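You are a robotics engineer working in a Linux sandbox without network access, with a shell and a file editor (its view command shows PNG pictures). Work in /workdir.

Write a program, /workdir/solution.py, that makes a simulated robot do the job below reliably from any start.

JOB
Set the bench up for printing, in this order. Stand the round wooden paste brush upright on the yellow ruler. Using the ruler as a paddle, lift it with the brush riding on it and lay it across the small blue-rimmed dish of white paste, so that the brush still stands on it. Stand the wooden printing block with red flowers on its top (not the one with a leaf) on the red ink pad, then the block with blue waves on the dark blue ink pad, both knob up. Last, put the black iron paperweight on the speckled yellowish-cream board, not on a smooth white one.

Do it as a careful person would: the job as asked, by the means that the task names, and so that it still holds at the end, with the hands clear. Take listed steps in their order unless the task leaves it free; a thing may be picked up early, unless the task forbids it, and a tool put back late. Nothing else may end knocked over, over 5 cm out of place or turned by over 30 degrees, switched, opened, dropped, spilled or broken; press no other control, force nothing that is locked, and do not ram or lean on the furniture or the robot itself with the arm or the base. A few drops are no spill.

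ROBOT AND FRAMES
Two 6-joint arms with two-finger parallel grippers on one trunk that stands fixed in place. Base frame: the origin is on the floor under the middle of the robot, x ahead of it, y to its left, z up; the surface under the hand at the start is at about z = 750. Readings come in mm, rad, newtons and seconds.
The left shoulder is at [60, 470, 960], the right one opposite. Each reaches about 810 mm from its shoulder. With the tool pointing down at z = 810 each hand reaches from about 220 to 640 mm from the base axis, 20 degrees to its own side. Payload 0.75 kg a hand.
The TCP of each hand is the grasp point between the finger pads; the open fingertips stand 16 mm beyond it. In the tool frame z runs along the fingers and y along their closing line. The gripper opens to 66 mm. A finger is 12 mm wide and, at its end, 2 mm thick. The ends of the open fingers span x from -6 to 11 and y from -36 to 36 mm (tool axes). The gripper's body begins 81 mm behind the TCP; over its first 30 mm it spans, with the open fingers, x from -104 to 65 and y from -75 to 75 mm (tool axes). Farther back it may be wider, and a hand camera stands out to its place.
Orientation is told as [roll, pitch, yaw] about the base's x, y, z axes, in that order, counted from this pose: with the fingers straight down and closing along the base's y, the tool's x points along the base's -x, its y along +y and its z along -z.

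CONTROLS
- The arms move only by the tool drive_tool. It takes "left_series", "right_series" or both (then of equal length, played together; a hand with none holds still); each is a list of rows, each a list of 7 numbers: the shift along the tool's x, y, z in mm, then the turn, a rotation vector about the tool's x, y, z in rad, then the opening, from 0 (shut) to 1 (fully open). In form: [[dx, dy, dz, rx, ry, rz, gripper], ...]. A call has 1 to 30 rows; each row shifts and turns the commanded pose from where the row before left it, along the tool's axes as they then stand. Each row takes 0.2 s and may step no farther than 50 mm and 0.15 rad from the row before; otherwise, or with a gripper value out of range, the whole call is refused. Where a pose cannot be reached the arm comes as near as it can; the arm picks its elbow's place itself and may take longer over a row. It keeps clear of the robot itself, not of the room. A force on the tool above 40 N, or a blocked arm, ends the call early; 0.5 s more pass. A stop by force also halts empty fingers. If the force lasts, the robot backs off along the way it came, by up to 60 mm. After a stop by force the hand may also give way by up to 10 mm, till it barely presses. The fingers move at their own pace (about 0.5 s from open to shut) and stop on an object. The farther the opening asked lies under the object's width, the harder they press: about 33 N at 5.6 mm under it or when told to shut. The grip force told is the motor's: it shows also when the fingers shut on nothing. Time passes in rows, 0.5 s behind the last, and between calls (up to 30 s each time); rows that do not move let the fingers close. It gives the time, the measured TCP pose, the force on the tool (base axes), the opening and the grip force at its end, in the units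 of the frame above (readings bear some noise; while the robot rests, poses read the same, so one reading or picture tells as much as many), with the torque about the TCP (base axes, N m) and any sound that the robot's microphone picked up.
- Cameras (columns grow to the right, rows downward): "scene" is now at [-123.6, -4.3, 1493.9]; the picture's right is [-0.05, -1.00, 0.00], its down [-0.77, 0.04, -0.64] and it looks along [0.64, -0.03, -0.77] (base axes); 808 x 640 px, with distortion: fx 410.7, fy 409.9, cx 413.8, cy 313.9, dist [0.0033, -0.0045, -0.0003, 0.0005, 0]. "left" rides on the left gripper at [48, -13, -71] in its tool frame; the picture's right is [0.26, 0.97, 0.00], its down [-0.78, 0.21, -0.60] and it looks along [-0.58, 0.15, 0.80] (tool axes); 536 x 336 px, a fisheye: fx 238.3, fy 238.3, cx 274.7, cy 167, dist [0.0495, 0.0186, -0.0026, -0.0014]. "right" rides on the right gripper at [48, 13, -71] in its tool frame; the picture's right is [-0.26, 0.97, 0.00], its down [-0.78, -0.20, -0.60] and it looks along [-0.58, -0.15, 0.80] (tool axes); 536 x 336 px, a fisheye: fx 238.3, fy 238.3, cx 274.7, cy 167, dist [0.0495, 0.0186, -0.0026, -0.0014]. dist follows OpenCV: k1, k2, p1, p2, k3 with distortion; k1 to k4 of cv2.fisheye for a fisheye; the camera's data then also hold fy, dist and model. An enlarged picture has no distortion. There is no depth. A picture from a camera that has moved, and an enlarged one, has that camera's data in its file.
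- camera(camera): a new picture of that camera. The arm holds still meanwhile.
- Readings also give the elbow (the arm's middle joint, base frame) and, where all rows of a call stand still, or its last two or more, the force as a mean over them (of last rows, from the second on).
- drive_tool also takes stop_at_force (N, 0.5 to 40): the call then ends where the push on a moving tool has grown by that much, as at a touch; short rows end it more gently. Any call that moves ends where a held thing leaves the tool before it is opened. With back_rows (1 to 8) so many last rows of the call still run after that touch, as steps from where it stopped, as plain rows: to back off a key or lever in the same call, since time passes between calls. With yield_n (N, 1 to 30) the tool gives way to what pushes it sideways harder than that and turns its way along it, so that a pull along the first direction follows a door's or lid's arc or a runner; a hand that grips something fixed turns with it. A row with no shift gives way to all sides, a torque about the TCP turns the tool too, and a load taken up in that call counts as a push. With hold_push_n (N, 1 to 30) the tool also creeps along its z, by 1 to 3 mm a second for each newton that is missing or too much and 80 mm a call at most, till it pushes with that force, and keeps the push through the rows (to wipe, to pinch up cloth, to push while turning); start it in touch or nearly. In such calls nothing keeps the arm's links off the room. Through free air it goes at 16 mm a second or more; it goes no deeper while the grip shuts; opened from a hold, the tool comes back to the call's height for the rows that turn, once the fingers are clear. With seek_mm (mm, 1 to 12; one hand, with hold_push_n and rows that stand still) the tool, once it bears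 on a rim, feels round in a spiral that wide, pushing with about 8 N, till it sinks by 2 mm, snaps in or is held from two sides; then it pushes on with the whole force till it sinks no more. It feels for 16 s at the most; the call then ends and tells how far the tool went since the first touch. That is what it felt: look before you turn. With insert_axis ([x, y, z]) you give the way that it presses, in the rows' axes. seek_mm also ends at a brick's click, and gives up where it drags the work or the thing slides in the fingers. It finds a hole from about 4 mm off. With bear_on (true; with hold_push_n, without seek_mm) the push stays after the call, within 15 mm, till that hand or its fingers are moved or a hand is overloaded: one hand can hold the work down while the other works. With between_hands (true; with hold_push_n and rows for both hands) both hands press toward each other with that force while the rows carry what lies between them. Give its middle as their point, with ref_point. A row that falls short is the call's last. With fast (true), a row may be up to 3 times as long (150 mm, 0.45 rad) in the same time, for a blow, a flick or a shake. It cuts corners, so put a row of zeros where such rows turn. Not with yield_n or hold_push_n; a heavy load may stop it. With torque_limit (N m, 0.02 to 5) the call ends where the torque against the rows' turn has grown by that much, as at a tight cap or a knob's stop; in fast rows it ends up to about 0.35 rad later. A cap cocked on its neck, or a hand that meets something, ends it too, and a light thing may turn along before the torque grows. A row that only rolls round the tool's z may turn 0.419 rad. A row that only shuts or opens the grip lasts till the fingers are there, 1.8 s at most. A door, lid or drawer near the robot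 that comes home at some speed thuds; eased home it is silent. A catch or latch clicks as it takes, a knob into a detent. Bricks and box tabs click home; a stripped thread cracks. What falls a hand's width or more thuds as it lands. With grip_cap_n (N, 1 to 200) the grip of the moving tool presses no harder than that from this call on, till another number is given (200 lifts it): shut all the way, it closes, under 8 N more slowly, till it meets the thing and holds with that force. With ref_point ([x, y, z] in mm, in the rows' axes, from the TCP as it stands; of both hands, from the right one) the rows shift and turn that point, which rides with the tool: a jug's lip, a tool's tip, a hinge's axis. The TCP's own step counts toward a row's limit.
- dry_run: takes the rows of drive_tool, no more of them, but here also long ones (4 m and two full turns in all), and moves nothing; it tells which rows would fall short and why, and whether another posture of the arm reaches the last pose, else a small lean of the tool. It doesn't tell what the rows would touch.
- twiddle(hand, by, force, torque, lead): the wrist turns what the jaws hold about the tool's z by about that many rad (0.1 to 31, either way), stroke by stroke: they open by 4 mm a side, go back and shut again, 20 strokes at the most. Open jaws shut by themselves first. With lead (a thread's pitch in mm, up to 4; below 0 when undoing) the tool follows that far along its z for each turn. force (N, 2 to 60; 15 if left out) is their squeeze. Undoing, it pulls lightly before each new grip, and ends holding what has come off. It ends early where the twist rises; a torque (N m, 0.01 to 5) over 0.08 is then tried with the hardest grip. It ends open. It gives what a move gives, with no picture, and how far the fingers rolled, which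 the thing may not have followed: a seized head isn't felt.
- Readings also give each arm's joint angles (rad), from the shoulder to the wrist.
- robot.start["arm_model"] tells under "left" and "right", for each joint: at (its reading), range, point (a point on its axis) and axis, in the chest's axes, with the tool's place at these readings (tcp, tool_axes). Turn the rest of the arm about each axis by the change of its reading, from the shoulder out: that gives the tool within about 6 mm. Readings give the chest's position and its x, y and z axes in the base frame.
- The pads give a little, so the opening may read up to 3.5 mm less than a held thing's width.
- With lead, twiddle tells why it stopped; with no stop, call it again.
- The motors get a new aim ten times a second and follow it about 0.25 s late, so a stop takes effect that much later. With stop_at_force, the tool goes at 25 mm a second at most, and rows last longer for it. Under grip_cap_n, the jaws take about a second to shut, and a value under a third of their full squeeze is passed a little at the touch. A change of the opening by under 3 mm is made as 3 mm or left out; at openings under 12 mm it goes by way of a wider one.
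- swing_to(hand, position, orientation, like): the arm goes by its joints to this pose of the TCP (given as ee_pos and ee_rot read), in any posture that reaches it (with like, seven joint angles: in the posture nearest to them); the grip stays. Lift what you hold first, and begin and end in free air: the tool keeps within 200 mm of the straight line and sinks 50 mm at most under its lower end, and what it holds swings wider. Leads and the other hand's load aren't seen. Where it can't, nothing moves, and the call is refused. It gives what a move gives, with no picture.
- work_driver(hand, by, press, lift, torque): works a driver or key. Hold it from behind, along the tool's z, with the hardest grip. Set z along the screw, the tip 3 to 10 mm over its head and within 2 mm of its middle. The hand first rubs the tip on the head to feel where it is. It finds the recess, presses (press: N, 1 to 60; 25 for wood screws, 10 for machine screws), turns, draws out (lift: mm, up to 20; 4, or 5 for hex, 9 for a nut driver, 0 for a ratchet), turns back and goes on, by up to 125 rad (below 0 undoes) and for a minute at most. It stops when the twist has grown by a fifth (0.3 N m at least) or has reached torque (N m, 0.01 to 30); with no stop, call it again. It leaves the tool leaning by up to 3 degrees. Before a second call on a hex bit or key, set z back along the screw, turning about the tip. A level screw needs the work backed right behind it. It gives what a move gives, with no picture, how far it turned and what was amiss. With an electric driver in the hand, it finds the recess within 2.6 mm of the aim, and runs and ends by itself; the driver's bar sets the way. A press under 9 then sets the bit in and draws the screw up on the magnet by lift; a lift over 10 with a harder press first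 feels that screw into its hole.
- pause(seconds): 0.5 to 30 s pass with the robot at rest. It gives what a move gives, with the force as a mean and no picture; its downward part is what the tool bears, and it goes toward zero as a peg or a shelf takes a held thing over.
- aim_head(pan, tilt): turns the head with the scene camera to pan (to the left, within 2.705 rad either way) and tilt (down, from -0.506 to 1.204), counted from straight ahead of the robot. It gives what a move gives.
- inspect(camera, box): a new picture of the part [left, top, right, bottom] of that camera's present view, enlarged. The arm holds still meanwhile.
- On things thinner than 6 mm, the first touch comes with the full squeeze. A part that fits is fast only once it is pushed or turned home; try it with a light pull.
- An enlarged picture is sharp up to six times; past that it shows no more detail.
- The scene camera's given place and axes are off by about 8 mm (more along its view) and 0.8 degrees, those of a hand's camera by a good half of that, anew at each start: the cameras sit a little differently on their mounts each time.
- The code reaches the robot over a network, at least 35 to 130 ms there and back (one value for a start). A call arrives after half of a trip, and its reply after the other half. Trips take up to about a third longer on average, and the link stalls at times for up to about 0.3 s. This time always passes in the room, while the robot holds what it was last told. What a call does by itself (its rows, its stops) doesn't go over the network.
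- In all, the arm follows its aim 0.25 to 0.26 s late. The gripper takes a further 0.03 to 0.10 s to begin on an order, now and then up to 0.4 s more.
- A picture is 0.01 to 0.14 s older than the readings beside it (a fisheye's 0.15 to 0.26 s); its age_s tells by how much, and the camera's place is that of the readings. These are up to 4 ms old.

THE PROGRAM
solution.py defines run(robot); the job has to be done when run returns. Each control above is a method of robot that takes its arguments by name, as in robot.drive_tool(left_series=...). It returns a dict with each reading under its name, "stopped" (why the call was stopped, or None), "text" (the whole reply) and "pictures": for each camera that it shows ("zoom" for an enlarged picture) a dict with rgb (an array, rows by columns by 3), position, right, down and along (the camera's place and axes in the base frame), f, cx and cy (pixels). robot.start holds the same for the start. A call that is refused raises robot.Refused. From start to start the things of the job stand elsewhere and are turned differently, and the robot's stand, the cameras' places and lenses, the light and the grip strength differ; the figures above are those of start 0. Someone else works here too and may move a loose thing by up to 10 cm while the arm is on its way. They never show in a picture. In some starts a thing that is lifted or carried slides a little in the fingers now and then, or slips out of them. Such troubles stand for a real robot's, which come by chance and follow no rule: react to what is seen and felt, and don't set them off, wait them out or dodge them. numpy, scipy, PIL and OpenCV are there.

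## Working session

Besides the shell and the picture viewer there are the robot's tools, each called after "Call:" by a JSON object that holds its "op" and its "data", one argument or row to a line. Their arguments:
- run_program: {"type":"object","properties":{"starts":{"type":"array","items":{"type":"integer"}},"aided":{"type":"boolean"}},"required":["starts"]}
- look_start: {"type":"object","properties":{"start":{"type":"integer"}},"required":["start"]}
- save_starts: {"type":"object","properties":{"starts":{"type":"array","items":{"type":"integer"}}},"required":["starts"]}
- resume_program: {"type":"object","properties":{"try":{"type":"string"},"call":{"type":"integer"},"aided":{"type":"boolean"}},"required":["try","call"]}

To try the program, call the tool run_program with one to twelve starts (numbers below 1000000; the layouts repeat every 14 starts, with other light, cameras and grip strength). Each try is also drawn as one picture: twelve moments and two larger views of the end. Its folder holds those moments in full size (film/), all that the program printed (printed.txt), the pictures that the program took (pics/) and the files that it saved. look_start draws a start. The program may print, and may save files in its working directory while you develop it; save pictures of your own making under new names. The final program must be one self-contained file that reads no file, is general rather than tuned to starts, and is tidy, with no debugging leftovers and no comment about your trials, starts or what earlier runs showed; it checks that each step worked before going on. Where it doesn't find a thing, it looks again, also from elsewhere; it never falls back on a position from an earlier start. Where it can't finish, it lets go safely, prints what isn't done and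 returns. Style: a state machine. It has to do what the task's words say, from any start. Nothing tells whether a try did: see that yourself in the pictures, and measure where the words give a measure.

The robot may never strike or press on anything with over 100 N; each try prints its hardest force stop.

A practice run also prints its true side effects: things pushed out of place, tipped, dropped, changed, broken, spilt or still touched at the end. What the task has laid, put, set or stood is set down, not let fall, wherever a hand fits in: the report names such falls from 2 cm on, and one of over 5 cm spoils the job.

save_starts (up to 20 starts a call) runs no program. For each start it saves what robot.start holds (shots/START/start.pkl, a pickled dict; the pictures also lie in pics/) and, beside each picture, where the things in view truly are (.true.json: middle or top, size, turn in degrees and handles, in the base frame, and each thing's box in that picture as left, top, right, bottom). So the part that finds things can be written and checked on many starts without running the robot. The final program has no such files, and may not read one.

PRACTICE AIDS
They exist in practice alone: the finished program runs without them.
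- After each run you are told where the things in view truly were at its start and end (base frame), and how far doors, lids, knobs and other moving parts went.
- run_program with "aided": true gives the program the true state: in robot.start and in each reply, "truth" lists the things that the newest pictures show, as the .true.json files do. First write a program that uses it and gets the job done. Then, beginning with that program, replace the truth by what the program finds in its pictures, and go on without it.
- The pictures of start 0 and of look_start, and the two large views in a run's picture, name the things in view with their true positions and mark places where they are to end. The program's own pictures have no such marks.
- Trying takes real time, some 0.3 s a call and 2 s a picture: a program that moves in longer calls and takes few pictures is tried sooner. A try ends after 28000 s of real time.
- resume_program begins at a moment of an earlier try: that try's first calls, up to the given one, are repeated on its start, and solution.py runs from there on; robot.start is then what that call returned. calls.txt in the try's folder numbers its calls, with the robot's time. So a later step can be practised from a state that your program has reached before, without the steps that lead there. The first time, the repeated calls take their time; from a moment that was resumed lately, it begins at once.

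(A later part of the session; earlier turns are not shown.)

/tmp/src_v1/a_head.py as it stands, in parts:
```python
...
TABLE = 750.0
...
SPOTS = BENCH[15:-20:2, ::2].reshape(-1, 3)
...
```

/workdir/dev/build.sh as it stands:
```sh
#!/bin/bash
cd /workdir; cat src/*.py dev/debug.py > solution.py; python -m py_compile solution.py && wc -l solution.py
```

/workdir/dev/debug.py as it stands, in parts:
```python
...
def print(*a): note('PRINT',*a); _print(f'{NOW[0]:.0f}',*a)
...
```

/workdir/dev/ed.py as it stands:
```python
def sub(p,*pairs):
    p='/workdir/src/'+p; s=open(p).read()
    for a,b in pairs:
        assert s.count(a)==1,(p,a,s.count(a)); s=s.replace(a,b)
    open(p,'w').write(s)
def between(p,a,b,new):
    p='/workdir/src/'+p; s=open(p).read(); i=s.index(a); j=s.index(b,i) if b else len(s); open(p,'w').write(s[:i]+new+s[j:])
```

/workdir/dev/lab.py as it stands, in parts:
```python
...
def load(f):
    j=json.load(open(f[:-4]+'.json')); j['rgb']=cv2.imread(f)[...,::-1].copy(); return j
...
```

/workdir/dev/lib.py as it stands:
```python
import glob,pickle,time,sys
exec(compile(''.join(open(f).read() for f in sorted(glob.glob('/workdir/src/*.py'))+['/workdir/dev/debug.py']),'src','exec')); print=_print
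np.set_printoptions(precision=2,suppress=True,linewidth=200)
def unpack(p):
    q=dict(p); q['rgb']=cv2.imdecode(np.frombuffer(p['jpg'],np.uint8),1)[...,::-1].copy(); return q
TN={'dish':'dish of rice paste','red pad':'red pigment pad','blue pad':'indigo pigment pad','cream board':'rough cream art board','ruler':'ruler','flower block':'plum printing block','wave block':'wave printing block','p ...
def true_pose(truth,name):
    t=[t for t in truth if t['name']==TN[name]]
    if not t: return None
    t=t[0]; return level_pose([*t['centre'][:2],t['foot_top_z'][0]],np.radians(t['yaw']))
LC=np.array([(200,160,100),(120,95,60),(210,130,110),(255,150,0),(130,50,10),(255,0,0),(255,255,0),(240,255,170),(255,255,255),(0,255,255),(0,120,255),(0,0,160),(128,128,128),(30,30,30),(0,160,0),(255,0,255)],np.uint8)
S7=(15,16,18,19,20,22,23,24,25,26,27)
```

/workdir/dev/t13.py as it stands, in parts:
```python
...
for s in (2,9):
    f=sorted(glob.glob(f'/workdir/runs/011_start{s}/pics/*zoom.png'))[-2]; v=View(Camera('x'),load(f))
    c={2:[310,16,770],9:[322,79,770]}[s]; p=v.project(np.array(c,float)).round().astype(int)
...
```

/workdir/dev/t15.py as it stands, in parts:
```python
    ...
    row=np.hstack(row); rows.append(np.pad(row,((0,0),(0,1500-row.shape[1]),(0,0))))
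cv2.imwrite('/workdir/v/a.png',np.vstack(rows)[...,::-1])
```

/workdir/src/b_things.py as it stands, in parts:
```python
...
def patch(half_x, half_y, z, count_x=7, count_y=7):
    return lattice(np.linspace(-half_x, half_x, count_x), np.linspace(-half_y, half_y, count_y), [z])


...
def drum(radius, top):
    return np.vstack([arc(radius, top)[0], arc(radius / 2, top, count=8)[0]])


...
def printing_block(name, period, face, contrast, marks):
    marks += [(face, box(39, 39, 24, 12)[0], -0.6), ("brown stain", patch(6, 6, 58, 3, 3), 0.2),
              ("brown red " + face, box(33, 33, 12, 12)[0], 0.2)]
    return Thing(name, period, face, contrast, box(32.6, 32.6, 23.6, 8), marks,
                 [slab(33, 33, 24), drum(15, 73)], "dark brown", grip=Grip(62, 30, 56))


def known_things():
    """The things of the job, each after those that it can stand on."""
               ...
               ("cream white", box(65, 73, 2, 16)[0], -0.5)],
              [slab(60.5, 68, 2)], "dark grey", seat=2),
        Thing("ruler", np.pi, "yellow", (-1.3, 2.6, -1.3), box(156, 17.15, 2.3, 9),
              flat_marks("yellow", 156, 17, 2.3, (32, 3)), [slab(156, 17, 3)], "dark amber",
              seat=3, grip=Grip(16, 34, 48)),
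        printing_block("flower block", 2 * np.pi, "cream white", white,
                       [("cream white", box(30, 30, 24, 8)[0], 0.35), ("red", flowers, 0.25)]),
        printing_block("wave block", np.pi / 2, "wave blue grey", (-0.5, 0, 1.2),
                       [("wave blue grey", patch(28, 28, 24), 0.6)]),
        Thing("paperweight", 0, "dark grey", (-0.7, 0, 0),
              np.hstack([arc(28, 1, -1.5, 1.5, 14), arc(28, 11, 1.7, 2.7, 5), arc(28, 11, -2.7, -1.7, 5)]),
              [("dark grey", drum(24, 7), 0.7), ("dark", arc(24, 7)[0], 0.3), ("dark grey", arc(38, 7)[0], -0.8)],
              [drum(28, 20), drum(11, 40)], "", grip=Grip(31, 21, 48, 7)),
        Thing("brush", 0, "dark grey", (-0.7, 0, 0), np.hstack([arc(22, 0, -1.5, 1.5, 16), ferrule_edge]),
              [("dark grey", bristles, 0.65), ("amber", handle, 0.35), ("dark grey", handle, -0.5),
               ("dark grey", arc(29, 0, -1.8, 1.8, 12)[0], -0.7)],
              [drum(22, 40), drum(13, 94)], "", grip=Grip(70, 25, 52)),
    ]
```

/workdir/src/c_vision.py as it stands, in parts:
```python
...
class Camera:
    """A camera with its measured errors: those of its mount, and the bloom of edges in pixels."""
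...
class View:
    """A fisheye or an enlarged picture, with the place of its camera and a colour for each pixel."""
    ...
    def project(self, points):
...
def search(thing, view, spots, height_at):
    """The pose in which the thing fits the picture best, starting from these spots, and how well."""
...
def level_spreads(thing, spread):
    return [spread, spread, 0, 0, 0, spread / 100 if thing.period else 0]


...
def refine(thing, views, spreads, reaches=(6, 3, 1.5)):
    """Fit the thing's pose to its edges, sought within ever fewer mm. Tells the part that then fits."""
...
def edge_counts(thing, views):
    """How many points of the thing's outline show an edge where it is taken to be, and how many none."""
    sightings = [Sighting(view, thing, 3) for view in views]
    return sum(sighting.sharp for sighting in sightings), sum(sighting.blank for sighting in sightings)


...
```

```bash
cd /workdir/dev; cp tmp.py t17.py; cat > tmp.py <<'EOF'
from ed import *
sub('b_things.py',('''                       [("wave blue grey", patch(28, 28, 24), 0.6)]),
''','''                       [("wave blue grey", patch(28, 28, 24), 0.2), ("wave blue grey white", patch(28, 28, 24), 0.4),
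                        ("red", patch(28, 28, 24), -0.4)]),
'''),('drum(15, 73)], "dark brown", grip','drum(15, 73)], "dark brown stain", grip'))
EOF
python tmp.py; cat > t17.py <<'EOF'
from lib import *
import json
T={t.name:t for t in known_things()}
def pic(f):
    j=json.load(open(f.replace('.png','.json'))); j['rgb']=cv2.imread(f)[...,::-1].copy(); return j
for d in sorted(glob.glob('/workdir/runs/01[14]_start*')):
    fs=sorted(glob.glob(d+'/pics/*zoom.png'))[:3]
    V=[View(Camera('scene'),pic(f)) for f in fs]; out=[]
    for n in sys.argv[1:]:
        w=T[n]; spots=SPOTS
        for k in range(2):
            pose,sc=max((search(w,v,spots,lambda p:np.full(len(p),TABLE)) for v in V),key=lambda p:p[1]); out.append(round(float(sc),2))
            if pose is None: break
            spots=spots[np.linalg.norm((spots-pose[:3,3])[:,:2],axis=1)>60]
    print(d[-12:],out)
EOF
python t17.py 'wave block' 'flower block' paperweight brush
```

```text
s/011_start0 [0.94, 0.55, 0.91, 0.49, 0.98, 0.83, 1.0, 0.5]
s/011_start1 [0.92, 0.57, 0.91, 0.58, 0.83, 0.77, 1.0, 0.51]
/011_start10 [0.93, 0.58, 0.9, 0.5, 0.8, 0.8, 1.0, 0.5]
/011_start11 [0.94, 0.69, 0.85, 0.55, 0.98, 0.8, 1.0, 0.68]
s/011_start2 [0.93, 0.6, 0.9, 0.5, 0.98, 0.83, 1.0, 0.5]
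s/011_start3 [0.9, 0.58, 0.87, 0.49, 0.95, 0.78, 1.0, 0.55]
s/011_start4 [0.93, 0.57, 0.94, 0.49, 0.98, 0.78, 1.0, 0.5]
s/011_start5 [0.94, 0.62, 0.9, 0.54, 0.98, 0.78, 1.0, 0.54]
s/011_start6 [0.95, 0.56, 0.92, 0.54, 0.97, 0.8, 1.0, 0.43]
s/011_start7 [0.93, 0.56, 0.89, 0.47, 0.99, 0.57, 1.0, 0.53]
s/011_start8 [0.94, 0.62, 0.9, 0.57, 0.98, 0.79, 1.0, 0.55]
s/011_start9 [0.92, 0.56, 0.91, 0.55, 0.97, 0.69, 1.0, 0.54]
014_start100 [0.94, 0.56, 0.88, 0.5, 0.97, 0.83, 1.0, 0.5]
014_start101 [0.94, 0.57, 0.91, 0.59, 0.99, 0.83, 1.0, 0.62]
014_start102 [0.94, 0.55, 0.94, 0.48, 0.98, 0.61, 1.0, 0.54]
014_start103 [0.94, 0.62, 0.91, 0.58, 0.94, 0.62, 1.0, 0.53]
014_start104 [0.92, 0.53, 0.92, 0.55, 0.99, 0.83, 1.0, 0.6]
014_start105 [0.87, 0.62, 0.91, 0.65, 0.97, 0.78, 1.0, 0.5]
014_start106 [0.94, 0.63, 0.93, 0.64, 0.98, 0.64, 1.0, 0.5]
014_start107 [0.94, 0.68, 0.92, 0.57, 0.94, 0.8, 1.0, 0.53]
014_start108 [0.93, 0.57, 0.94, 0.53, 0.78, 0.77, 1.0, 0.5]
014_start109 [0.93, 0.69, 0.89, 0.55, 0.97, 0.77, 1.0, 0.5]
014_start110 [0.87, 0.54, 0.93, 0.62, 0.98, 0.66, 1.0, 0.61]
014_start111 [0.92, 0.59, 0.92, 0.59, 0.97, 0.63, 1.0, 0.52]
```

```bash
cd /workdir/dev; cat > tmp.py <<'EOF'
from lib import *
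import json
T={t.name:t for t in known_things()}
def pic(f):
    j=json.load(open(f.replace('.png','.json'))); j['rgb']=cv2.imread(f)[...,::-1].copy(); return j
rows=[]
for d in ['011_start1','011_start10','014_start108','011_start0','014_start104']:
    fs=sorted(glob.glob('/workdir/runs/'+d+'/pics/*zoom.png'))[:3]
    V=[View(Camera('scene'),pic(f)) for f in fs]; w=T['paperweight']; spots=SPOTS; row=[]
    for k in range(2):
        (pose,sc),v=max(((search(w,v,spots,lambda p:np.full(len(p),TABLE)),v) for v in V),key=lambda p:p[0][1])
        spots=spots[np.linalg.norm((spots-pose[:3,3])[:,:2],axis=1)>60]
        w.pose=pose; sh=refine(w,[v],level_spreads(w,10)); print(d,k,round(sc,2),w.position,round(sh,2),edge_counts(w,[v]))
        c=v.project(pose[:3,3]); 
        for im in (v.rgb.astype(np.uint8),LC[v.labels]): row.append(cv2.getRectSubPix(im,(200,160),tuple(c.tolist())))
    rows.append(np.hstack(row))
cv2.imwrite('/workdir/v/a.png',np.vstack(rows)[...,::-1])
EOF
python tmp.py; grep -h "locate paperw" ../runs/014_start108/log.txt ../runs/014_start101/log.txt
```

```text
011_start1 0 0.83 [ 701.   -329.34  750.  ] 0.25 (np.int64(6), np.int64(7))
011_start1 1 0.77 [233.59 128.08 750.  ] 0.33 (np.int64(8), np.int64(0))
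011_start10 0 0.8 [243.64 178.89 750.  ] 0.67 (np.int64(17), np.int64(0))
011_start10 1 0.8 [192.51 626.61 750.  ] 0.12 (np.int64(4), np.int64(1))
014_start108 0 0.78 [256.91 188.05 750.  ] 0.67 (np.int64(16), np.int64(0))
014_start108 1 0.77 [ 200.92 -122.95  750.  ] 0.04 (np.int64(2), np.int64(1))
011_start0 0 0.98 [300.22 162.91 750.  ] 1.0 (np.int64(24), np.int64(0))
011_start0 1 0.83 [ 194.6  -125.77  750.  ] 0.04 (np.int64(3), np.int64(0))
014_start104 0 0.99 [399.34  63.94 750.  ] 1.0 (np.int64(24), np.int64(0))
014_start104 1 0.83 [190.13 122.04 750.  ] 0.04 (np.int64(2), np.int64(0))
   5.0     locate paperweight 0.91 0.67 16 0 [14.9  7.   0. ]
 120.9     locate paperweight 0.91 0.67 16 0 [14.9  7.   0. ]
 120.9     locate paperweight 0.93 0.58 14 0 [1.4 2.4 0. ]
 212.7     locate paperweight 0.93 0.58 14 0 [1.4 2.4 0. ]
 292.0     locate paperweight 0.93 0.58 14 0 [1.4 2.4 0. ]
 389.9     locate paperweight 0.93 0.58 14 0 [1.4 2.4 0. ]
 441.6     locate paperweight 0.93 0.58 14 0 [1.4 2.4 0. ]
 492.3     locate paperweight 0.93 0.58 14 0 [1.4 2.4 0. ]
 522.2     locate paperweight 0.96 1.0 24 0 [1.8 2.2 0. ]
 574.9     locate paperweight 0.99 1.0 24 0 [1.3 3.3 0. ]
   5.1     locate paperweight 0.99 1.0 24 0 [12.7 12.3  0. ]
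 120.2     locate paperweight 0.99 1.0 24 0 [12.7 12.3  0. ]
 120.2     locate paperweight 0.99 1.0 24 0 [-1.4 -1.1  0. ]
 221.2     locate paperweight 0.99 1.0 24 0 [-1.4 -1.   0. ]
 276.6     locate paperweight 0.99 1.0 24 0 [-1.4 -1.   0. ]
 345.7     locate paperweight 0.99 1.0 24 0 [-1.4 -1.   0. ]
 423.1     locate paperweight 0.97 1.0 24 0 [-1.4 -1.   0. ]
 499.5     locate paperweight 0.99 1.0 24 0 [-1.4 -1.   0. ]
 578.3     locate paperweight 0.97 1.0 24 0 [-1.4 -1.   0. ]
 656.7     locate paperweight 0.97 1.0 24 0 [-1.4 -1.   0. ]
 707.6     locate paperweight 0.99 1.0 24 0 [-1.4 -1.   0. ]
 820.1     locate paperweight 0.99 1.0 24 0 [-1.4 -1.   0. ]
```

View /workdir/v/a.png

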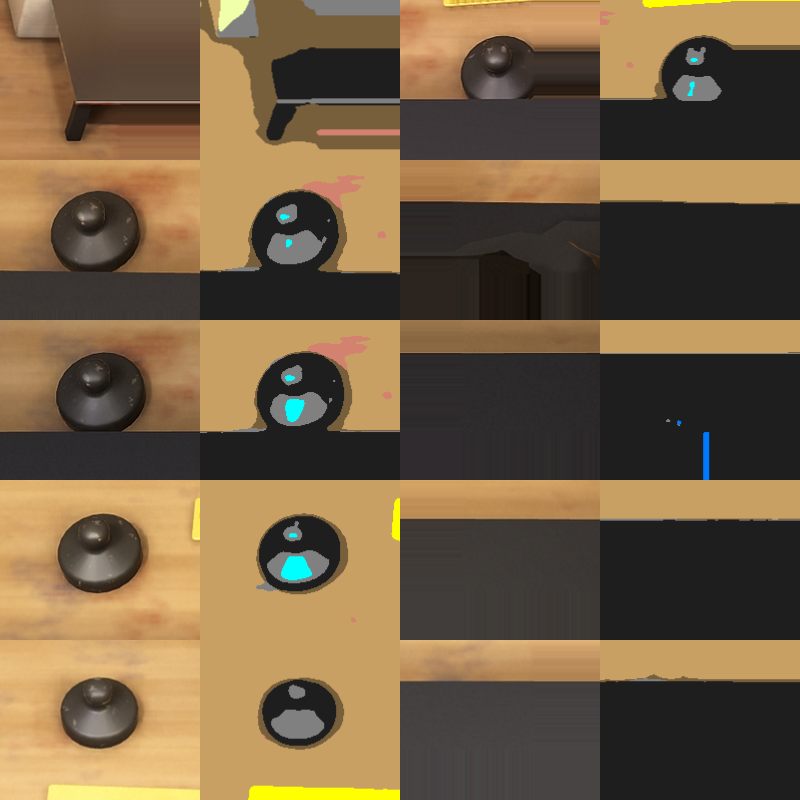

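```bash
cd /workdir; grep -h "locate paperw" runs/013_start1/log.txt | head -4; dev/build.sh
```

```text
   5.3     locate paperweight 0.9 0.46 12 0 [-0.7  4.3  0. ]
 126.0     locate paperweight 0.88 0.46 12 0 [-0.7  4.3  0. ]
 126.0     locate paperweight 0.85 0.5 12 0 [-5.7  2.9  0. ]
 228.0     locate paperweight 0.85 0.5 12 0 [-5.7  2.9  0. ]
1513 solution.py
```

Call:
{"op": "run_program", "data": {
  "starts": [101,113,114,116,117,118,120,121,125],
  "aided": true
}}

```text
start 101: the program ran to its end; ended at 608 s after 468 calls; force stops 0; side effects: none; picture: runs/017_start101/film.png
truly, at the start (base frame, mm): round paste brush middle [363.0, 190.0, 797.0], turned 7.0 degrees; ruler middle [258.0, -38.0, 751.0], turned 80.0 degrees; dish of rice paste middle [388.0, 55.0, 761.0], turned -162.0 degrees; plum printing block middle [346.0, -323.0, 786.0], turned 46.0 degrees; red pigment pad middle [511.0, -266.0, 759.0], turned -6.0 degrees; wave printing block middle [351.0, -192.0, 786.0], turned 68.0 degrees; indigo pigment pad middle [540.0, -110.0, 759.0], turned -90.0 degrees; iron paperweight middle [411.0, 302.0, 770.0], turned 155.0 degrees; rough cream art board middle [555.0, 310.0, 751.0], turned -88.0 degrees; sponge middle [550.0, 165.0, 766.0]; kitchen scale tare button middle [624.0, -125.0, 769.0], slid to -0.0 (shut 0.0, open 2.0); pink cards in an open sleeve middle [320.0, -550.0, 751.0], turned -90.0 degrees; blue wave gift box lid middle [540.0, -540.0, 779.0], turned -88.0 degrees; kitchen scale middle [710.0, -70.0, 759.0], turned -90.0 degrees; blue wave gift box middle [540.0, -540.0, 770.0], turned -88.0 degrees
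truly, at the end (base frame, mm): round paste brush middle [390.0, 51.0, 822.0], turned 2.0 degrees; ruler middle [390.0, 54.0, 773.0], turned 86.0 degrees; dish of rice paste middle [388.0, 55.0, 761.0], turned -162.0 degrees; plum printing block middle [512.0, -267.0, 804.0], turned 84.0 degrees; red pigment pad middle [511.0, -266.0, 759.0], turned -6.0 degrees; wave printing block middle [539.0, -111.0, 804.0], turned 90.0 degrees; indigo pigment pad middle [540.0, -110.0, 759.0], turned -90.0 degrees; iron paperweight middle [558.0, 309.0, 772.0], turned 157.0 degrees; rough cream art board middle [555.0, 310.0, 751.0], turned -88.0 degrees; pink cards in an open sleeve middle [320.0, -550.0, 751.0], turned -90.0 degrees; blue wave gift box lid middle [540.0, -540.0, 779.0], turned -88.0 degrees; blue wave gift box middle [540.0, -540.0, 770.0], turned -88.0 degrees; blank art board middle [560.0, 610.0, 751.0], turned -87.0 degrees; blank art board middle [560.0, 460.0, 751.0], turned -92.0 degrees; wave paper offcut middle [540.0, 725.0, 750.0], turned -6.0 degrees; cream pulp coaster middle [540.0, 820.0, 751.0], turned -85.0 degrees
truly, parts that move: kitchen scale tare button slides from 0 (shut) to 2 (open) mm: -0 at the start, -0 to -0 on the way, -0 at the end; middle bench drawer slides from 0 (shut) to 360 (open) mm: 0 at the start, 0 to 0 on the way, 0 at the end; right bench drawer slides from 0 (shut) to 360 (open) mm: 0 at the start, 0 to 0 on the way, 0 at the end; sealer arm turns from -28 (shut) to 0 (open) degrees: -28 at the start, -28 to -28 on the way, -28 at the end; sealer timer dial turns from -60 (shut) to 60 (open) degrees: -60 at the start, -60 to -60 on the way, -60 at the end
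194 In state carry: stopped in row 1 (left hand): the held thing left the tool; the commanded pose is now the measured one
196 In state redirect: the hand does not hold the ruler
608 The bench is set up.

start 113: the program ran to its end; ended at 569 s after 423 calls; force stops 0; side effects: none; picture: runs/017_start113/film.png
truly, at the start (base frame, mm): round paste brush middle [422.0, 121.0, 797.0], turned 146.0 degrees; ruler middle [320.0, 18.0, 751.0], turned 95.0 degrees; dish of rice paste middle [450.0, 19.0, 761.0], turned -81.0 degrees; plum printing block middle [337.0, -239.0, 786.0], turned -152.0 degrees; red pigment pad middle [512.0, -306.0, 759.0], turned -140.0 degrees; wave printing block middle [394.0, -116.0, 786.0], turned -99.0 degrees; indigo pigment pad middle [540.0, -110.0, 759.0], turned -90.0 degrees; iron paperweight middle [234.0, 124.0, 770.0], turned -34.0 degrees; rough cream art board middle [415.0, 300.0, 751.0], turned 178.0 degrees; sponge middle [550.0, 165.0, 766.0]; kitchen scale tare button middle [624.0, -125.0, 769.0], slid to -0.0 (shut 0.0, open 2.0)
truly, at the end (base frame, mm): round paste brush middle [451.0, 17.0, 822.0], turned 75.0 degrees; ruler middle [450.0, 19.0, 773.0], turned 20.0 degrees; dish of rice paste middle [450.0, 19.0, 761.0], turned -81.0 degrees; plum printing block middle [512.0, -307.0, 804.0], turned -140.0 degrees; red pigment pad middle [512.0, -306.0, 759.0], turned -140.0 degrees; wave printing block middle [540.0, -111.0, 804.0], turned -90.0 degrees; indigo pigment pad middle [540.0, -110.0, 759.0], turned -90.0 degrees; iron paperweight middle [417.0, 301.0, 772.0], turned -38.0 degrees; rough cream art board middle [415.0, 300.0, 751.0], turned 178.0 degrees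; pink cards in an open sleeve middle [320.0, -550.0, 751.0], turned -90.0 degrees; blue wave gift box lid middle [540.0, -540.0, 779.0], turned -88.0 degrees; blue wave gift box middle [540.0, -540.0, 770.0], turned -88.0 degrees; blank art board middle [560.0, 460.0, 751.0], turned -92.0 degrees; blank art board middle [560.0, 610.0, 751.0], turned -87.0 degrees; wave paper offcut middle [540.0, 725.0, 750.0], turned -6.0 degrees; cream pulp coaster middle [540.0, 820.0, 751.0], turned -85.0 degrees
truly, parts that move: kitchen scale tare button slides from 0 (shut) to 2 (open) mm: -0 at the start, -0 to -0 on the way, -0 at the end; right bench drawer slides from 0 (shut) to 360 (open) mm: 0 at the start, 0 to 0 on the way, 0 at the end; sealer arm turns from -28 (shut) to 0 (open) degrees: -28 at the start, -28 to -28 on the way, -28 at the end; sealer timer dial turns from -60 (shut) to 60 (open) degrees: -60 at the start, -60 to -60 on the way, -60 at the end; middle bench drawer slides from 0 (shut) to 360 (open) mm: 0 at the start, 0 to 0 on the way, 0 at the end
569 The bench is set up.

start 114: the program ran to its end; ended at 612 s after 460 calls; force stops 0; side effects: none; picture: runs/017_start114/film.png
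truly, at the start (base frame, mm): round paste brush middle [403.0, 55.0, 797.0], turned 14.0 degrees; ruler middle [273.0, -37.0, 751.0], turned -116.0 degrees; dish of rice paste middle [527.0, -22.0, 761.0], turned 171.0 degrees; plum printing block middle [307.0, -309.0, 786.0], turned 2.0 degrees; red pigment pad middle [474.0, -328.0, 759.0], turned 114.0 degrees; wave printing block middle [408.0, -152.0, 786.0], turned -32.0 degrees; indigo pigment pad middle [521.0, -162.0, 759.0], turned 0.0 degrees; iron paperweight middle [327.0, 196.0, 770.0], turned -156.0 degrees; rough cream art board middle [487.0, 259.0, 751.0], turned 163.0 degrees; sponge middle [550.0, 115.0, 766.0]; kitchen scale tare button middle [624.0, -175.0, 769.0], slid to -0.0 (shut 0.0, open 2.0); blue wave gift box lid middle [540.0, -590.0, 779.0], turned -88.0 degrees; pink cards in an open sleeve middle [320.0, -600.0, 751.0], turned -90.0 degrees; blue wave gift box middle [540.0, -590.0, 770.0], turned -88.0 degrees; blank art board middle [560.0, 410.0, 751.0], turned -92.0 degrees; rinsing bowl middle [730.0, 130.0, 784.0], turned -90.0 degrees
truly, at the end (base frame, mm): round paste brush middle [528.0, -24.0, 822.0], turned -62.0 degrees; ruler middle [528.0, -23.0, 773.0], turned -165.0 degrees; dish of rice paste middle [527.0, -22.0, 761.0], turned 171.0 degrees; plum printing block middle [474.0, -329.0, 804.0], turned 24.0 degrees; red pigment pad middle [474.0, -328.0, 759.0], turned 114.0 degrees; wave printing block middle [520.0, -163.0, 804.0], turned 0.0 degrees; indigo pigment pad middle [521.0, -162.0, 759.0], turned 0.0 degrees; iron paperweight middle [502.0, 266.0, 772.0], turned -142.0 degrees; rough cream art board middle [502.0, 265.0, 751.0], turned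 164.0 degrees; pink cards in an open sleeve middle [320.0, -600.0, 751.0], turned -90.0 degrees; blue wave gift box lid middle [540.0, -590.0, 779.0], turned -88.0 degrees; blue wave gift box middle [540.0, -590.0, 770.0], turned -88.0 degrees; blank art board middle [560.0, 560.0, 751.0], turned -87.0 degrees; wave paper offcut middle [540.0, 675.0, 750.0], turned -6.0 degrees; blank art board middle [560.0, 410.0, 751.0], turned -92.0 degrees; cream pulp coaster middle [540.0, 770.0, 751.0], turned -85.0 degrees
truly, parts that move: kitchen scale tare button slides from 0 (shut) to 2 (open) mm: -0 at the start, -0 to -0 on the way, -0 at the end; middle bench drawer slides from 0 (shut) to 360 (open) mm: 0 at the start, 0 to 0 on the way, 0 at the end; right bench drawer slides from 0 (shut) to 360 (open) mm: 0 at the start, 0 to 0 on the way, 0 at the end; sealer timer dial turns from -60 (shut) to 60 (open) degrees: -60 at the start, -60 to -60 on the way, -60 at the end; sealer arm turns from -28 (shut) to 0 (open) degrees: -28 at the start, -28 to -28 on the way, -28 at the end
542 In state carry: stopped in row 11 (left hand): the held thing left the tool; the commanded pose is now the measured one
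543 In state redirect: the hand does not hold the paperweight
612 The bench is set up.

start 116: the program ran to its end; ended at 636 s after 467 calls; force stops 0; side effects: none; picture: runs/017_start116/film.png
truly, at the start (base frame, mm): round paste brush middle [458.0, 63.0, 797.0], turned -131.0 degrees; ruler middle [334.0, -134.0, 751.0], turned 101.0 degrees; dish of rice paste middle [468.0, -53.0, 761.0], turned -3.0 degrees; plum printing block middle [408.0, -374.0, 786.0], turned 124.0 degrees; red pigment pad middle [592.0, -300.0, 759.0], turned -19.0 degrees; wave printing block middle [433.0, -206.0, 786.0], turned 171.0 degrees; indigo pigment pad middle [590.0, -160.0, 759.0], turned -90.0 degrees; iron paperweight middle [319.0, 183.0, 770.0], turned -64.0 degrees; rough cream art board middle [604.0, 241.0, 751.0], turned 102.0 degrees; sponge middle [600.0, 115.0, 766.0]; kitchen scale tare button middle [674.0, -175.0, 769.0], slid to -0.0 (shut 0.0, open 2.0); right bench drawer middle [478.0, -364.0, 630.0], slid to 0.0 (shut 0.0, open 360.0); middle bench drawer middle [478.0, 251.0, 630.0], slid to 0.0 (shut 0.0, open 360.0); kitchen scale middle [760.0, -120.0, 759.0], turned -90.0 degrees; pink cards in an open sleeve middle [370.0, -600.0, 751.0], turned -90.0 degrees; blue wave gift box lid middle [590.0, -590.0, 779.0], turned -88.0 degrees
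truly, at the end (base frame, mm): round paste brush middle [475.0, -59.0, 822.0], turned -113.0 degrees; ruler middle [474.0, -58.0, 773.0], turned 105.0 degrees; dish of rice paste middle [468.0, -53.0, 761.0], turned -3.0 degrees; plum printing block middle [594.0, -299.0, 804.0], turned 161.0 degrees; red pigment pad middle [592.0, -300.0, 759.0], turned -19.0 degrees; wave printing block middle [588.0, -161.0, 804.0], turned -166.0 degrees; indigo pigment pad middle [590.0, -160.0, 759.0], turned -90.0 degrees; iron paperweight middle [606.0, 242.0, 772.0], turned -81.0 degrees; rough cream art board middle [604.0, 241.0, 751.0], turned 102.0 degrees; pink cards in an open sleeve middle [370.0, -600.0, 751.0], turned -90.0 degrees; blue wave gift box lid middle [590.0, -590.0, 779.0], turned -88.0 degrees; blue wave gift box middle [590.0, -590.0, 770.0], turned -88.0 degrees; blank art board middle [610.0, 560.0, 751.0], turned -87.0 degrees; wave paper offcut middle [590.0, 675.0, 750.0], turned -6.0 degrees; blank art board middle [610.0, 410.0, 751.0], turned -92.0 degrees; cream pulp coaster middle [590.0, 770.0, 751.0], turned -85.0 degrees
truly, parts that move: kitchen scale tare button slides from 0 (shut) to 2 (open) mm: -0 at the start, -0 to -0 on the way, -0 at the end; right bench drawer slides from 0 (shut) to 360 (open) mm: 0 at the start, 0 to 0 on the way, 0 at the end; middle bench drawer slides from 0 (shut) to 360 (open) mm: 0 at the start, 0 to 0 on the way, 0 at the end; sealer arm turns from -28 (shut) to 0 (open) degrees: -28 at the start, -28 to -28 on the way, -28 at the end
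452 In state approach: the flower block is not where it was
636 The bench is set up.

start 117: the program ran to its end; ended at 581 s after 438 calls; force stops 0; side effects: none; picture: runs/017_start117/film.png
truly, at the start (base frame, mm): round paste brush middle [388.0, 4.0, 797.0], turned -59.0 degrees; ruler middle [309.0, -157.0, 751.0], turned 87.0 degrees; dish of rice paste middle [501.0, -61.0, 761.0], turned 122.0 degrees; plum printing block middle [276.0, -387.0, 786.0], turned -15.0 degrees; red pigment pad middle [442.0, -422.0, 759.0], turned -91.0 degrees; wave printing block middle [396.0, -210.0, 786.0], turned 65.0 degrees; indigo pigment pad middle [521.0, -236.0, 759.0], turned -104.0 degrees; iron paperweight middle [266.0, 103.0, 770.0], turned -106.0 degrees; rough cream art board middle [498.0, 198.0, 751.0], turned 77.0 degrees; kitchen scale tare button middle [624.0, -225.0, 769.0], slid to -0.0 (shut 0.0, open 2.0); sponge middle [550.0, 65.0, 766.0]; blue wave gift box lid middle [540.0, -640.0, 779.0], turned -88.0 degrees; pink cards in an open sleeve middle [320.0, -650.0, 751.0], turned -90.0 degrees; blue wave gift box middle [540.0, -640.0, 770.0], turned -88.0 degrees; kitchen scale middle [710.0, -170.0, 759.0], turned -90.0 degrees
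truly, at the end (base frame, mm): round paste brush middle [502.0, -60.0, 822.0], turned -133.0 degrees; ruler middle [500.0, -61.0, 773.0], turned 15.0 degrees; dish of rice paste middle [501.0, -61.0, 761.0], turned 122.0 degrees; plum printing block middle [442.0, -423.0, 804.0], turned 0.0 degrees; red pigment pad middle [442.0, -422.0, 759.0], turned -91.0 degrees; wave printing block middle [524.0, -235.0, 804.0], turned 77.0 degrees; indigo pigment pad middle [521.0, -236.0, 759.0], turned -104.0 degrees; iron paperweight middle [497.0, 199.0, 772.0], turned -105.0 degrees; rough cream art board middle [498.0, 198.0, 751.0], turned 77.0 degrees; pink cards in an open sleeve middle [320.0, -650.0, 751.0], turned -90.0 degrees; blue wave gift box lid middle [540.0, -640.0, 779.0], turned -88.0 degrees; blue wave gift box middle [540.0, -640.0, 770.0], turned -88.0 degrees; wave paper offcut middle [540.0, 625.0, 750.0], turned -6.0 degrees; blank art board middle [560.0, 510.0, 751.0], turned -87.0 degrees; cream pulp coaster middle [540.0, 720.0, 751.0], turned -85.0 degrees; blank art board middle [560.0, 360.0, 751.0], turned -92.0 degrees
truly, parts that move: kitchen scale tare button slides from 0 (shut) to 2 (open) mm: -0 at the start, -0 to -0 on the way, -0 at the end; right bench drawer slides from 0 (shut) to 360 (open) mm: 0 at the start, 0 to 0 on the way, 0 at the end; middle bench drawer slides from 0 (shut) to 360 (open) mm: 0 at the start, 0 to 0 on the way, 0 at the end; sealer arm turns from -28 (shut) to 0 (open) degrees: -28 at the start, -28 to -28 on the way, -28 at the end; sealer timer dial turns from -60 (shut) to 60 (open) degrees: -60 at the start, -60 to -60 on the way, -60 at the end
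580 The bench is set up.

start 118: the program ran to its end; ended at 530 s after 382 calls; force stops 0; side effects: none; picture: runs/017_start118/film.png
truly, at the start (base frame, mm): round paste brush middle [375.0, -78.0, 797.0], turned -108.0 degrees; ruler middle [311.0, -66.0, 751.0], turned 88.0 degrees; dish of rice paste middle [520.0, -71.0, 761.0], turned -162.0 degrees; plum printing block middle [306.0, -400.0, 786.0], turned -112.0 degrees; red pigment pad middle [527.0, -403.0, 759.0], turned 169.0 degrees; wave printing block middle [391.0, -245.0, 786.0], turned 71.0 degrees; indigo pigment pad middle [540.0, -210.0, 759.0], turned -90.0 degrees; iron paperweight middle [393.0, 56.0, 770.0], turned 33.0 degrees; rough cream art board middle [483.0, 207.0, 751.0], turned 62.0 degrees; sponge middle [550.0, 65.0, 766.0]; kitchen scale tare button middle [624.0, -225.0, 769.0], slid to -0.0 (shut 0.0, open 2.0); pink cards in an open sleeve middle [320.0, -650.0, 751.0], turned -90.0 degrees; blue wave gift box lid middle [540.0, -640.0, 779.0], turned -88.0 degrees; kitchen scale middle [710.0, -170.0, 759.0], turned -90.0 degrees; rinsing bowl middle [730.0, 80.0, 784.0], turned -90.0 degrees
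truly, at the end (base frame, mm): round paste brush middle [524.0, -70.0, 822.0], turned -180.0 degrees; ruler middle [522.0, -71.0, 773.0], turned 20.0 degrees; dish of rice paste middle [520.0, -71.0, 761.0], turned -162.0 degrees; plum printing block middle [530.0, -404.0, 804.0], turned -101.0 degrees; red pigment pad middle [527.0, -403.0, 759.0], turned 169.0 degrees; wave printing block middle [539.0, -210.0, 804.0], turned 90.0 degrees; indigo pigment pad middle [540.0, -210.0, 759.0], turned -90.0 degrees; iron paperweight middle [482.0, 207.0, 772.0], turned 35.0 degrees; rough cream art board middle [483.0, 207.0, 751.0], turned 62.0 degrees; pink cards in an open sleeve middle [320.0, -650.0, 751.0], turned -90.0 degrees; blue wave gift box lid middle [540.0, -640.0, 779.0], turned -88.0 degrees; blue wave gift box middle [540.0, -640.0, 770.0], turned -88.0 degrees; wave paper offcut middle [540.0, 625.0, 750.0], turned -6.0 degrees; blank art board middle [560.0, 510.0, 751.0], turned -87.0 degrees; cream pulp coaster middle [540.0, 720.0, 751.0], turned -85.0 degrees; blank art board middle [560.0, 360.0, 751.0], turned -92.0 degrees
truly, parts that move: kitchen scale tare button slides from 0 (shut) to 2 (open) mm: -0 at the start, -0 to -0 on the way, -0 at the end; sealer arm turns from -28 (shut) to 0 (open) degrees: -28 at the start, -28 to -28 on the way, -28 at the end; sealer timer dial turns from -60 (shut) to 60 (open) degrees: -60 at the start, -60 to -60 on the way, -60 at the end; right bench drawer slides from 0 (shut) to 360 (open) mm: 0 at the start, 0 to 0 on the way, 0 at the end; middle bench drawer slides from 0 (shut) to 360 (open) mm: 0 at the start, 0 to 0 on the way, 0 at the end
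529 The bench is set up.

start 120: the program ran to its end; ended at 516 s after 370 calls; force stops 0; side effects: none; picture: runs/017_start120/film.png
truly, at the start (base frame, mm): round paste brush middle [415.0, 174.0, 797.0], turned -150.0 degrees; ruler middle [283.0, -113.0, 751.0], turned 81.0 degrees; dish of rice paste middle [448.0, -63.0, 761.0], turned -131.0 degrees; plum printing block middle [268.0, -373.0, 786.0], turned 145.0 degrees; red pigment pad middle [413.0, -357.0, 759.0], turned -160.0 degrees; wave printing block middle [423.0, -237.0, 786.0], turned -92.0 degrees; indigo pigment pad middle [540.0, -210.0, 759.0], turned -90.0 degrees; iron paperweight middle [309.0, 103.0, 770.0], turned -93.0 degrees; rough cream art board middle [555.0, 210.0, 751.0], turned -88.0 degrees; sponge middle [550.0, 65.0, 766.0]; blue wave gift box lid middle [540.0, -640.0, 779.0], turned -88.0 degrees; blue wave gift box middle [540.0, -640.0, 770.0], turned -88.0 degrees; pink cards in an open sleeve middle [320.0, -650.0, 751.0], turned -90.0 degrees; sealer arm middle [800.0, -527.0, 894.0], turned to -28.0 degrees (shut -28.0, open 0.0); blank art board middle [560.0, 360.0, 751.0], turned -92.0 degrees
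truly, at the end (base frame, mm): round paste brush middle [445.0, -62.0, 822.0], turned 134.0 degrees; ruler middle [448.0, -64.0, 773.0], turned 15.0 degrees; dish of rice paste middle [448.0, -63.0, 761.0], turned -131.0 degrees; plum printing block middle [413.0, -358.0, 804.0], turned 111.0 degrees; red pigment pad middle [413.0, -357.0, 759.0], turned -160.0 degrees; wave printing block middle [539.0, -211.0, 804.0], turned -91.0 degrees; indigo pigment pad middle [540.0, -210.0, 759.0], turned -90.0 degrees; iron paperweight middle [558.0, 208.0, 772.0], turned -91.0 degrees; rough cream art board middle [555.0, 210.0, 751.0], turned -88.0 degrees; pink cards in an open sleeve middle [320.0, -650.0, 751.0], turned -90.0 degrees; blue wave gift box lid middle [540.0, -640.0, 779.0], turned -88.0 degrees; blue wave gift box middle [540.0, -640.0, 770.0], turned -88.0 degrees; wave paper offcut middle [540.0, 625.0, 750.0], turned -6.0 degrees; blank art board middle [560.0, 510.0, 751.0], turned -87.0 degrees; cream pulp coaster middle [540.0, 720.0, 751.0], turned -85.0 degrees; blank art board middle [560.0, 360.0, 751.0], turned -92.0 degrees
truly, parts that move: sealer arm turns from -28 (shut) to 0 (open) degrees: -28 at the start, -28 to -28 on the way, -28 at the end; kitchen scale tare button slides from 0 (shut) to 2 (open) mm: -0 at the start, -0 to -0 on the way, -0 at the end; right bench drawer slides from 0 (shut) to 360 (open) mm: 0 at the start, 0 to 0 on the way, 0 at the end; middle bench drawer slides from 0 (shut) to 360 (open) mm: 0 at the start, 0 to 0 on the way, 0 at the end
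515 The bench is set up.

start 121: the program ran to its end; ended at 606 s after 426 calls; force stops 0; side effects: none; picture: runs/017_start121/film.png
truly, at the start (base frame, mm): round paste brush middle [430.0, 211.0, 797.0], turned -34.0 degrees; ruler middle [267.0, -29.0, 751.0], turned -81.0 degrees; dish of rice paste middle [409.0, 18.0, 761.0], turned -179.0 degrees; plum printing block middle [301.0, -327.0, 786.0], turned -174.0 degrees; red pigment pad middle [505.0, -282.0, 759.0], turned -16.0 degrees; wave printing block middle [391.0, -109.0, 786.0], turned 58.0 degrees; indigo pigment pad middle [540.0, -110.0, 759.0], turned -90.0 degrees; iron paperweight middle [301.0, 198.0, 770.0], turned 4.0 degrees; rough cream art board middle [541.0, 309.0, 751.0], turned 94.0 degrees; sponge middle [550.0, 165.0, 766.0]; kitchen scale tare button middle [624.0, -125.0, 769.0], slid to -0.0 (shut 0.0, open 2.0); rinsing bowl middle [730.0, 180.0, 784.0], turned -90.0 degrees; blank art board middle [560.0, 460.0, 751.0], turned -92.0 degrees; kitchen scale middle [710.0, -70.0, 759.0], turned -90.0 degrees; pink cards in an open sleeve middle [320.0, -550.0, 751.0], turned -90.0 degrees; blue wave gift box lid middle [540.0, -540.0, 779.0], turned -88.0 degrees
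truly, at the end (base frame, mm): round paste brush middle [409.0, 18.0, 822.0], turned -101.0 degrees; ruler middle [410.0, 16.0, 773.0], turned -156.0 degrees; dish of rice paste middle [409.0, 18.0, 761.0], turned -179.0 degrees; plum printing block middle [505.0, -283.0, 804.0], turned 163.0 degrees; red pigment pad middle [505.0, -282.0, 759.0], turned -16.0 degrees; wave printing block middle [541.0, -110.0, 804.0], turned 90.0 degrees; indigo pigment pad middle [540.0, -110.0, 759.0], turned -90.0 degrees; iron paperweight middle [544.0, 308.0, 772.0], turned 9.0 degrees; rough cream art board middle [541.0, 309.0, 751.0], turned 94.0 degrees; pink cards in an open sleeve middle [320.0, -550.0, 751.0], turned -90.0 degrees; blue wave gift box lid middle [540.0, -540.0, 779.0], turned -88.0 degrees; blue wave gift box middle [540.0, -540.0, 770.0], turned -88.0 degrees; blank art board middle [560.0, 610.0, 751.0], turned -87.0 degrees; blank art board middle [560.0, 460.0, 751.0], turned -92.0 degrees; wave paper offcut middle [540.0, 725.0, 750.0], turned -6.0 degrees; cream pulp coaster middle [540.0, 820.0, 751.0], turned -85.0 degrees
truly, parts that move: kitchen scale tare button slides from 0 (shut) to 2 (open) mm: -0 at the start, -0 to -0 on the way, -0 at the end; middle bench drawer slides from 0 (shut) to 360 (open) mm: 0 at the start, 0 to 0 on the way, 0 at the end; right bench drawer slides from 0 (shut) to 360 (open) mm: 0 at the start, 0 to 0 on the way, 0 at the end; sealer arm turns from -28 (shut) to 0 (open) degrees: -28 at the start, -28 to -28 on the way, -28 at the end; sealer timer dial turns from -60 (shut) to 60 (open) degrees: -60 at the start, -60 to -60 on the way, -60 at the end
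605 The bench is set up.

start 125: the program ran to its end; ended at 591 s after 456 calls; force stops 0; side effects: none; picture: runs/017_start125/film.png
truly, at the start (base frame, mm): round paste brush middle [426.0, 246.0, 797.0], turned 176.0 degrees; ruler middle [253.0, -37.0, 751.0], turned -111.0 degrees; dish of rice paste middle [406.0, 106.0, 761.0], turned 147.0 degrees; plum printing block middle [256.0, -280.0, 786.0], turned -163.0 degrees; red pigment pad middle [531.0, -298.0, 759.0], turned 46.0 degrees; wave printing block middle [388.0, -140.0, 786.0], turned 93.0 degrees; indigo pigment pad middle [509.0, -123.0, 759.0], turned 64.0 degrees; iron paperweight middle [343.0, 217.0, 770.0], turned 179.0 degrees; rough cream art board middle [547.0, 318.0, 751.0], turned -78.0 degrees; sponge middle [550.0, 165.0, 766.0]; kitchen scale tare button middle [624.0, -125.0, 769.0], slid to -0.0 (shut 0.0, open 2.0)
truly, at the end (base frame, mm): round paste brush middle [406.0, 107.0, 822.0], turned 162.0 degrees; ruler middle [408.0, 106.0, 773.0], turned -104.0 degrees; dish of rice paste middle [406.0, 106.0, 761.0], turned 147.0 degrees; plum printing block middle [531.0, -299.0, 804.0], turned -134.0 degrees; red pigment pad middle [531.0, -298.0, 759.0], turned 46.0 degrees; wave printing block middle [506.0, -121.0, 804.0], turned 69.0 degrees; indigo pigment pad middle [509.0, -123.0, 759.0], turned 64.0 degrees; iron paperweight middle [547.0, 318.0, 772.0], turned -168.0 degrees; rough cream art board middle [547.0, 318.0, 751.0], turned -78.0 degrees; pink cards in an open sleeve middle [320.0, -550.0, 751.0], turned -90.0 degrees; blue wave gift box lid middle [540.0, -540.0, 779.0], turned -88.0 degrees; blue wave gift box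 middle [540.0, -540.0, 770.0], turned -88.0 degrees; blank art board middle [560.0, 610.0, 751.0], turned -87.0 degrees; blank art board middle [560.0, 460.0, 751.0], turned -92.0 degrees; wave paper offcut middle [540.0, 725.0, 750.0], turned -6.0 degrees; cream pulp coaster middle [540.0, 820.0, 751.0], turned -85.0 degrees
truly, parts that move: kitchen scale tare button slides from 0 (shut) to 2 (open) mm: -0 at the start, -0 to -0 on the way, -0 at the end; sealer arm turns from -28 (shut) to 0 (open) degrees: -28 at the start, -28 to -28 on the way, -28 at the end; sealer timer dial turns from -60 (shut) to 60 (open) degrees: -60 at the start, -60 to -60 on the way, -60 at the end; right bench drawer slides from 0 (shut) to 360 (open) mm: 0 at the start, 0 to 0 on the way, 0 at the end
430 In state approach: the flower block is not where it was
590 The bench is set up.
```

```bash
cd /workdir; grep -vE "      s |      e |touch" runs/017_start101/log.txt | awk '$1>120 && $1<420' | grep -v locate | cut -c1-190; echo; grep -vE "      s |      e |touch" runs/017_start114/log.txt | awk '$1>515' | cut -c1-190 | grep -vE "locate (dish|red|blue|ruler|flower|wave|brush)"
```

```text
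 176.4     probe [-0.31 -0.13  0.11] 99 miss [ 0.03  0.6  -0.29] F [ 0.1 -0.2  4.4] ([258.0, -38.0, 751.0], 0)
 178.6 state take
 189.1     gap 33.0 23.1
 189.1 state carry
 189.1     gap 33.0 23.1
 190.4     track 0.71 z749.9 pitch-0.1 roll0.1 grip[62.2  0.5 18.5] n[40, 59] true (752.0, 0)
 192.1     gap 33.9 0.0
 193.3     track 0.51 z753.5 pitch-0.2 roll0.4 grip[60.6  0.1 36.9] n[40, 13] true (751.0, 0)
 194.4   STOP t: 194.4
 194.4 PRINT In state carry: stopped in row 1 (left hand): the held thing left the tool; the commanded pose is now the measured one
 194.4 state recover
 195.6 state redirect
 195.6     gap 0.0 17.0
 195.6 PRINT In state redirect: the hand does not hold the ruler
 195.6 state recover
 209.0 state withdraw
 209.0 state survey
 209.0 state choose
 209.0 STEP the brush on the ruler
 209.0   plan 20.9 ruler l lean0.00 tw-0.6,-0.6 s485,417 h20 n2 d72 STOP[290.  50.] 90
 209.0 state approach
 235.2     probe [-0.34 -0.05  0.45] 97 miss [ 0.73  0.36 -0.21] F [-0.2 -0.9  4.7] ([256.0, -39.0, 751.0], 0)
 237.2 state take
 247.9     gap 33.0 23.6
 247.9 state carry
 247.9     gap 33.0 23.6
 249.2     track 0.77 z749.7 pitch-0.4 roll-0.0 grip[72.4  0.5 18.2] n[38, 64] true (752.0, 0)
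 250.9     gap 33.0 23.3
 252.1     track 0.72 z770.7 pitch0.1 roll0.1 grip[72.7  0.5 17.8] n[44, 59] true (772.0, 0)
 254.4 state set_down
 254.4     gap 33.0 23.4
 255.6     track 0.68 z768.4 pitch-0.6 roll-0.2 grip[73.5  0.5 18.6] n[53, 56] true (771.0, 0)
 260.6     gap 33.0 22.6
 261.8     track 0.71 z766.7 pitch0.5 roll0.3 grip[73.2  0.5 17.7] n[53, 56] true (767.0, 1)
 263.0     probe [ 0.68 -0.12 -1.76] 17 miss [-1.03 -0.34 -0.55] F [ 1.2 -2.4  4.3] ([290.0, 51.0, 767.0], 1)
 275.4 state release
 276.4     probe [ 1.09 -0.29 -2.08] 15 miss [-0.1 -0.   0.1] F [ 2.3 -1.7 -2.7] ([290.0, 51.0, 752.0], 0)
 278.0 state withdraw
 288.2 state survey
 288.2 state choose
 288.2 STEP the brush on the ruler
 288.2   plan 11.1 ruler l lean0.00 tw2.5,2.2 s366,440 h42 n2 d134 + ruler r lean0.00 tw0.5,0.5 s502,502 d-72
 288.2   plan 2.6 brush l lean0.00 tw-0.0,0.3 s416,482 h18 n3
 288.2 state approach
 315.1     probe [-0.04 -0.11  0.59] 99 miss [0.35 0.28 0.1 ] F [ 2.6 -0.7  6.6] ([363.0, 190.0, 797.0], 0)
 317.5 state take
 321.6     gap 23.8 22.9
 321.6 state carry
 321.6     gap 23.8 22.9
 323.0     gap 23.8 23.0
 324.3     gap 23.8 23.4
 327.5 state set_down
 327.5     gap 23.8 23.7
 330.6     gap 23.8 22.9
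 331.6     probe [-0.15 -0.74 -0.04] 30 miss [ 0.5  -0.9   1.39] F [ 0.   2.  -7.2] ([290.0, 49.0, 816.0], 1)
 345.4 state release
 346.4     probe [-0.28 -0.78  0.27] 26 miss [ 0.04 -0.5   0.02] F [ 3.6 -7.4 -1. ] ([290.0, 47.0, 800.0], 0)
 347.9 state withdraw
 358.0 state survey
 358.0 state choose
 358.0 STEP the ruler on the dish
 358.0   plan 11.1 ruler l lean0.00 tw2.5,2.2 s366,440 h42 n2 d134 + ruler r lean0.00 tw0.5,0.5 s502,502 d-72
 358.0 state approach
 386.1     probe [-0.48 -1.78  0.56] 46 miss [-0.34  0.2  -0.27] F [-0.7 -0.6  5.9] ([290.0, 51.0, 751.0], 0)
 388.1 state take
 401.2     gap 33.0 23.5
 401.2 state hand_over
 402.5     gap 33.0 23.0
 403.8     track 0.37 z762.8 pitch0.4 roll0.3 grip[-72.2   0.1  17. ] n[29, 14, 19] true (765.0, 0)
 403.8     short 0.83
 418.2 state carry
 418.2     gap 31.1 23.2
 419.4     track 0.68 z764.6 pitch-0.1 roll0.2 grip[133.   -0.6   3.6] n[53, 16] true (764.0, 1)

 518.6 state survey
 518.6     locate cream board 1.0 1.0 40 0 [ 1.4 -0.7  0. ]
 518.6     locate paperweight 0.98 1.0 24 0 [ 0.9 -1.   0. ]
 518.6 state choose
 518.6 STEP the paperweight on the cream board
 518.6   plan 1.8 paper l lean0.00 tw-0.0,-0.1 s385,479 h17 n2
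 518.6 state approach
 530.7     probe [-0.43  0.09  0.37] 57 miss [-1.38  0.81 -1.01] F [1.  0.3 5.7] ([327.0, 196.0, 770.0], 0)
 533.0 state take
 536.6     gap 18.4 33.7
 536.6 state carry
 536.6     gap 18.4 33.7
 539.0     gap 18.4 33.0
 542.2   TRUEMOVE rough cream art board [487.0, 259.0, 751.0] 163.0 -> [502.0, 265.0, 751.0] 164.0 0
 542.2   STOP t: 542.2
left_ee_pos: [449.4, 233.4, 802.1]
left_ee_rot: [0.049, 0.004, -0.7]
left_contact_force: [-4.4, 3.8, -0.8]
left_moment: [-0.29, -0.21, 0.01]
left_finger_gap: 0.0
left_finger_force: 26.2
left_joint angles: [0.567, 0.574, 0.0, 1.63, -0.059, 0.935, -0.098]
left_elbow: [240.0, 356.0, 1179.0]
ri
 542.2 PRINT In state carry: stopped in row 11 (left hand): the held thing left the tool; the commanded pose is now the measured one
 542.2 state recover
 543.4 state redirect
 543.4     gap 0.0 25.7
 543.4 PRINT In state redirect: the hand does not hold the paperweight
 543.4 state recover
 554.8 state withdraw
 554.8 state survey
 554.8     locate cream board 0.98 0.9 35 0 [ 1.  -0.7  0. ]
 554.8     locate paperweight 0.99 1.0 24 0 [ 2.2 -1.1  1. ]
 554.8 state choose
 554.8 STEP the paperweight on the cream board
 554.8   plan 1.7 paper l lean0.00 tw-0.0,-0.2 s432,490 h17 n2
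 554.8 state approach
 570.2     probe [-0.66 -0.23 -0.26] 47 miss [0.42 0.08 0.37] F [ 8.7 -7.4 -7.2] ([413.0, 227.0, 771.0], 3)
 572.5 state take
 577.1     gap 18.4 33.1
 577.1 state carry
 577.1     gap 18.4 33.1
 579.5     gap 18.4 33.1
 583.0 state set_down
 583.0     gap 18.4 32.7
 586.0     gap 18.4 32.8
 587.1     probe [-0.19 -0.75 -0.61] 12 miss [-0.15  1.02  0.18] F [15.9 -8.  -9.5] ([501.0, 266.0, 787.0], 4)
 600.4 state release
 601.5     probe [-0.26 -0.99 -0.52] 10 miss [0.12 0.01 0.11] F [ 7.  -3.6 -2.1] ([502.0, 266.0, 772.0], 0)
 603.1 state withdraw
 611.9 state survey
 611.9     locate cream board 0.92 1.0 40 0 [ 1.3 -0.3  0. ]
 611.9     locate paperweight 0.99 0.92 24 0 [ 0.8 -1.6  0. ]
 611.9 state choose
 611.9 state finish
 611.9 PRINT The bench is set up.
```

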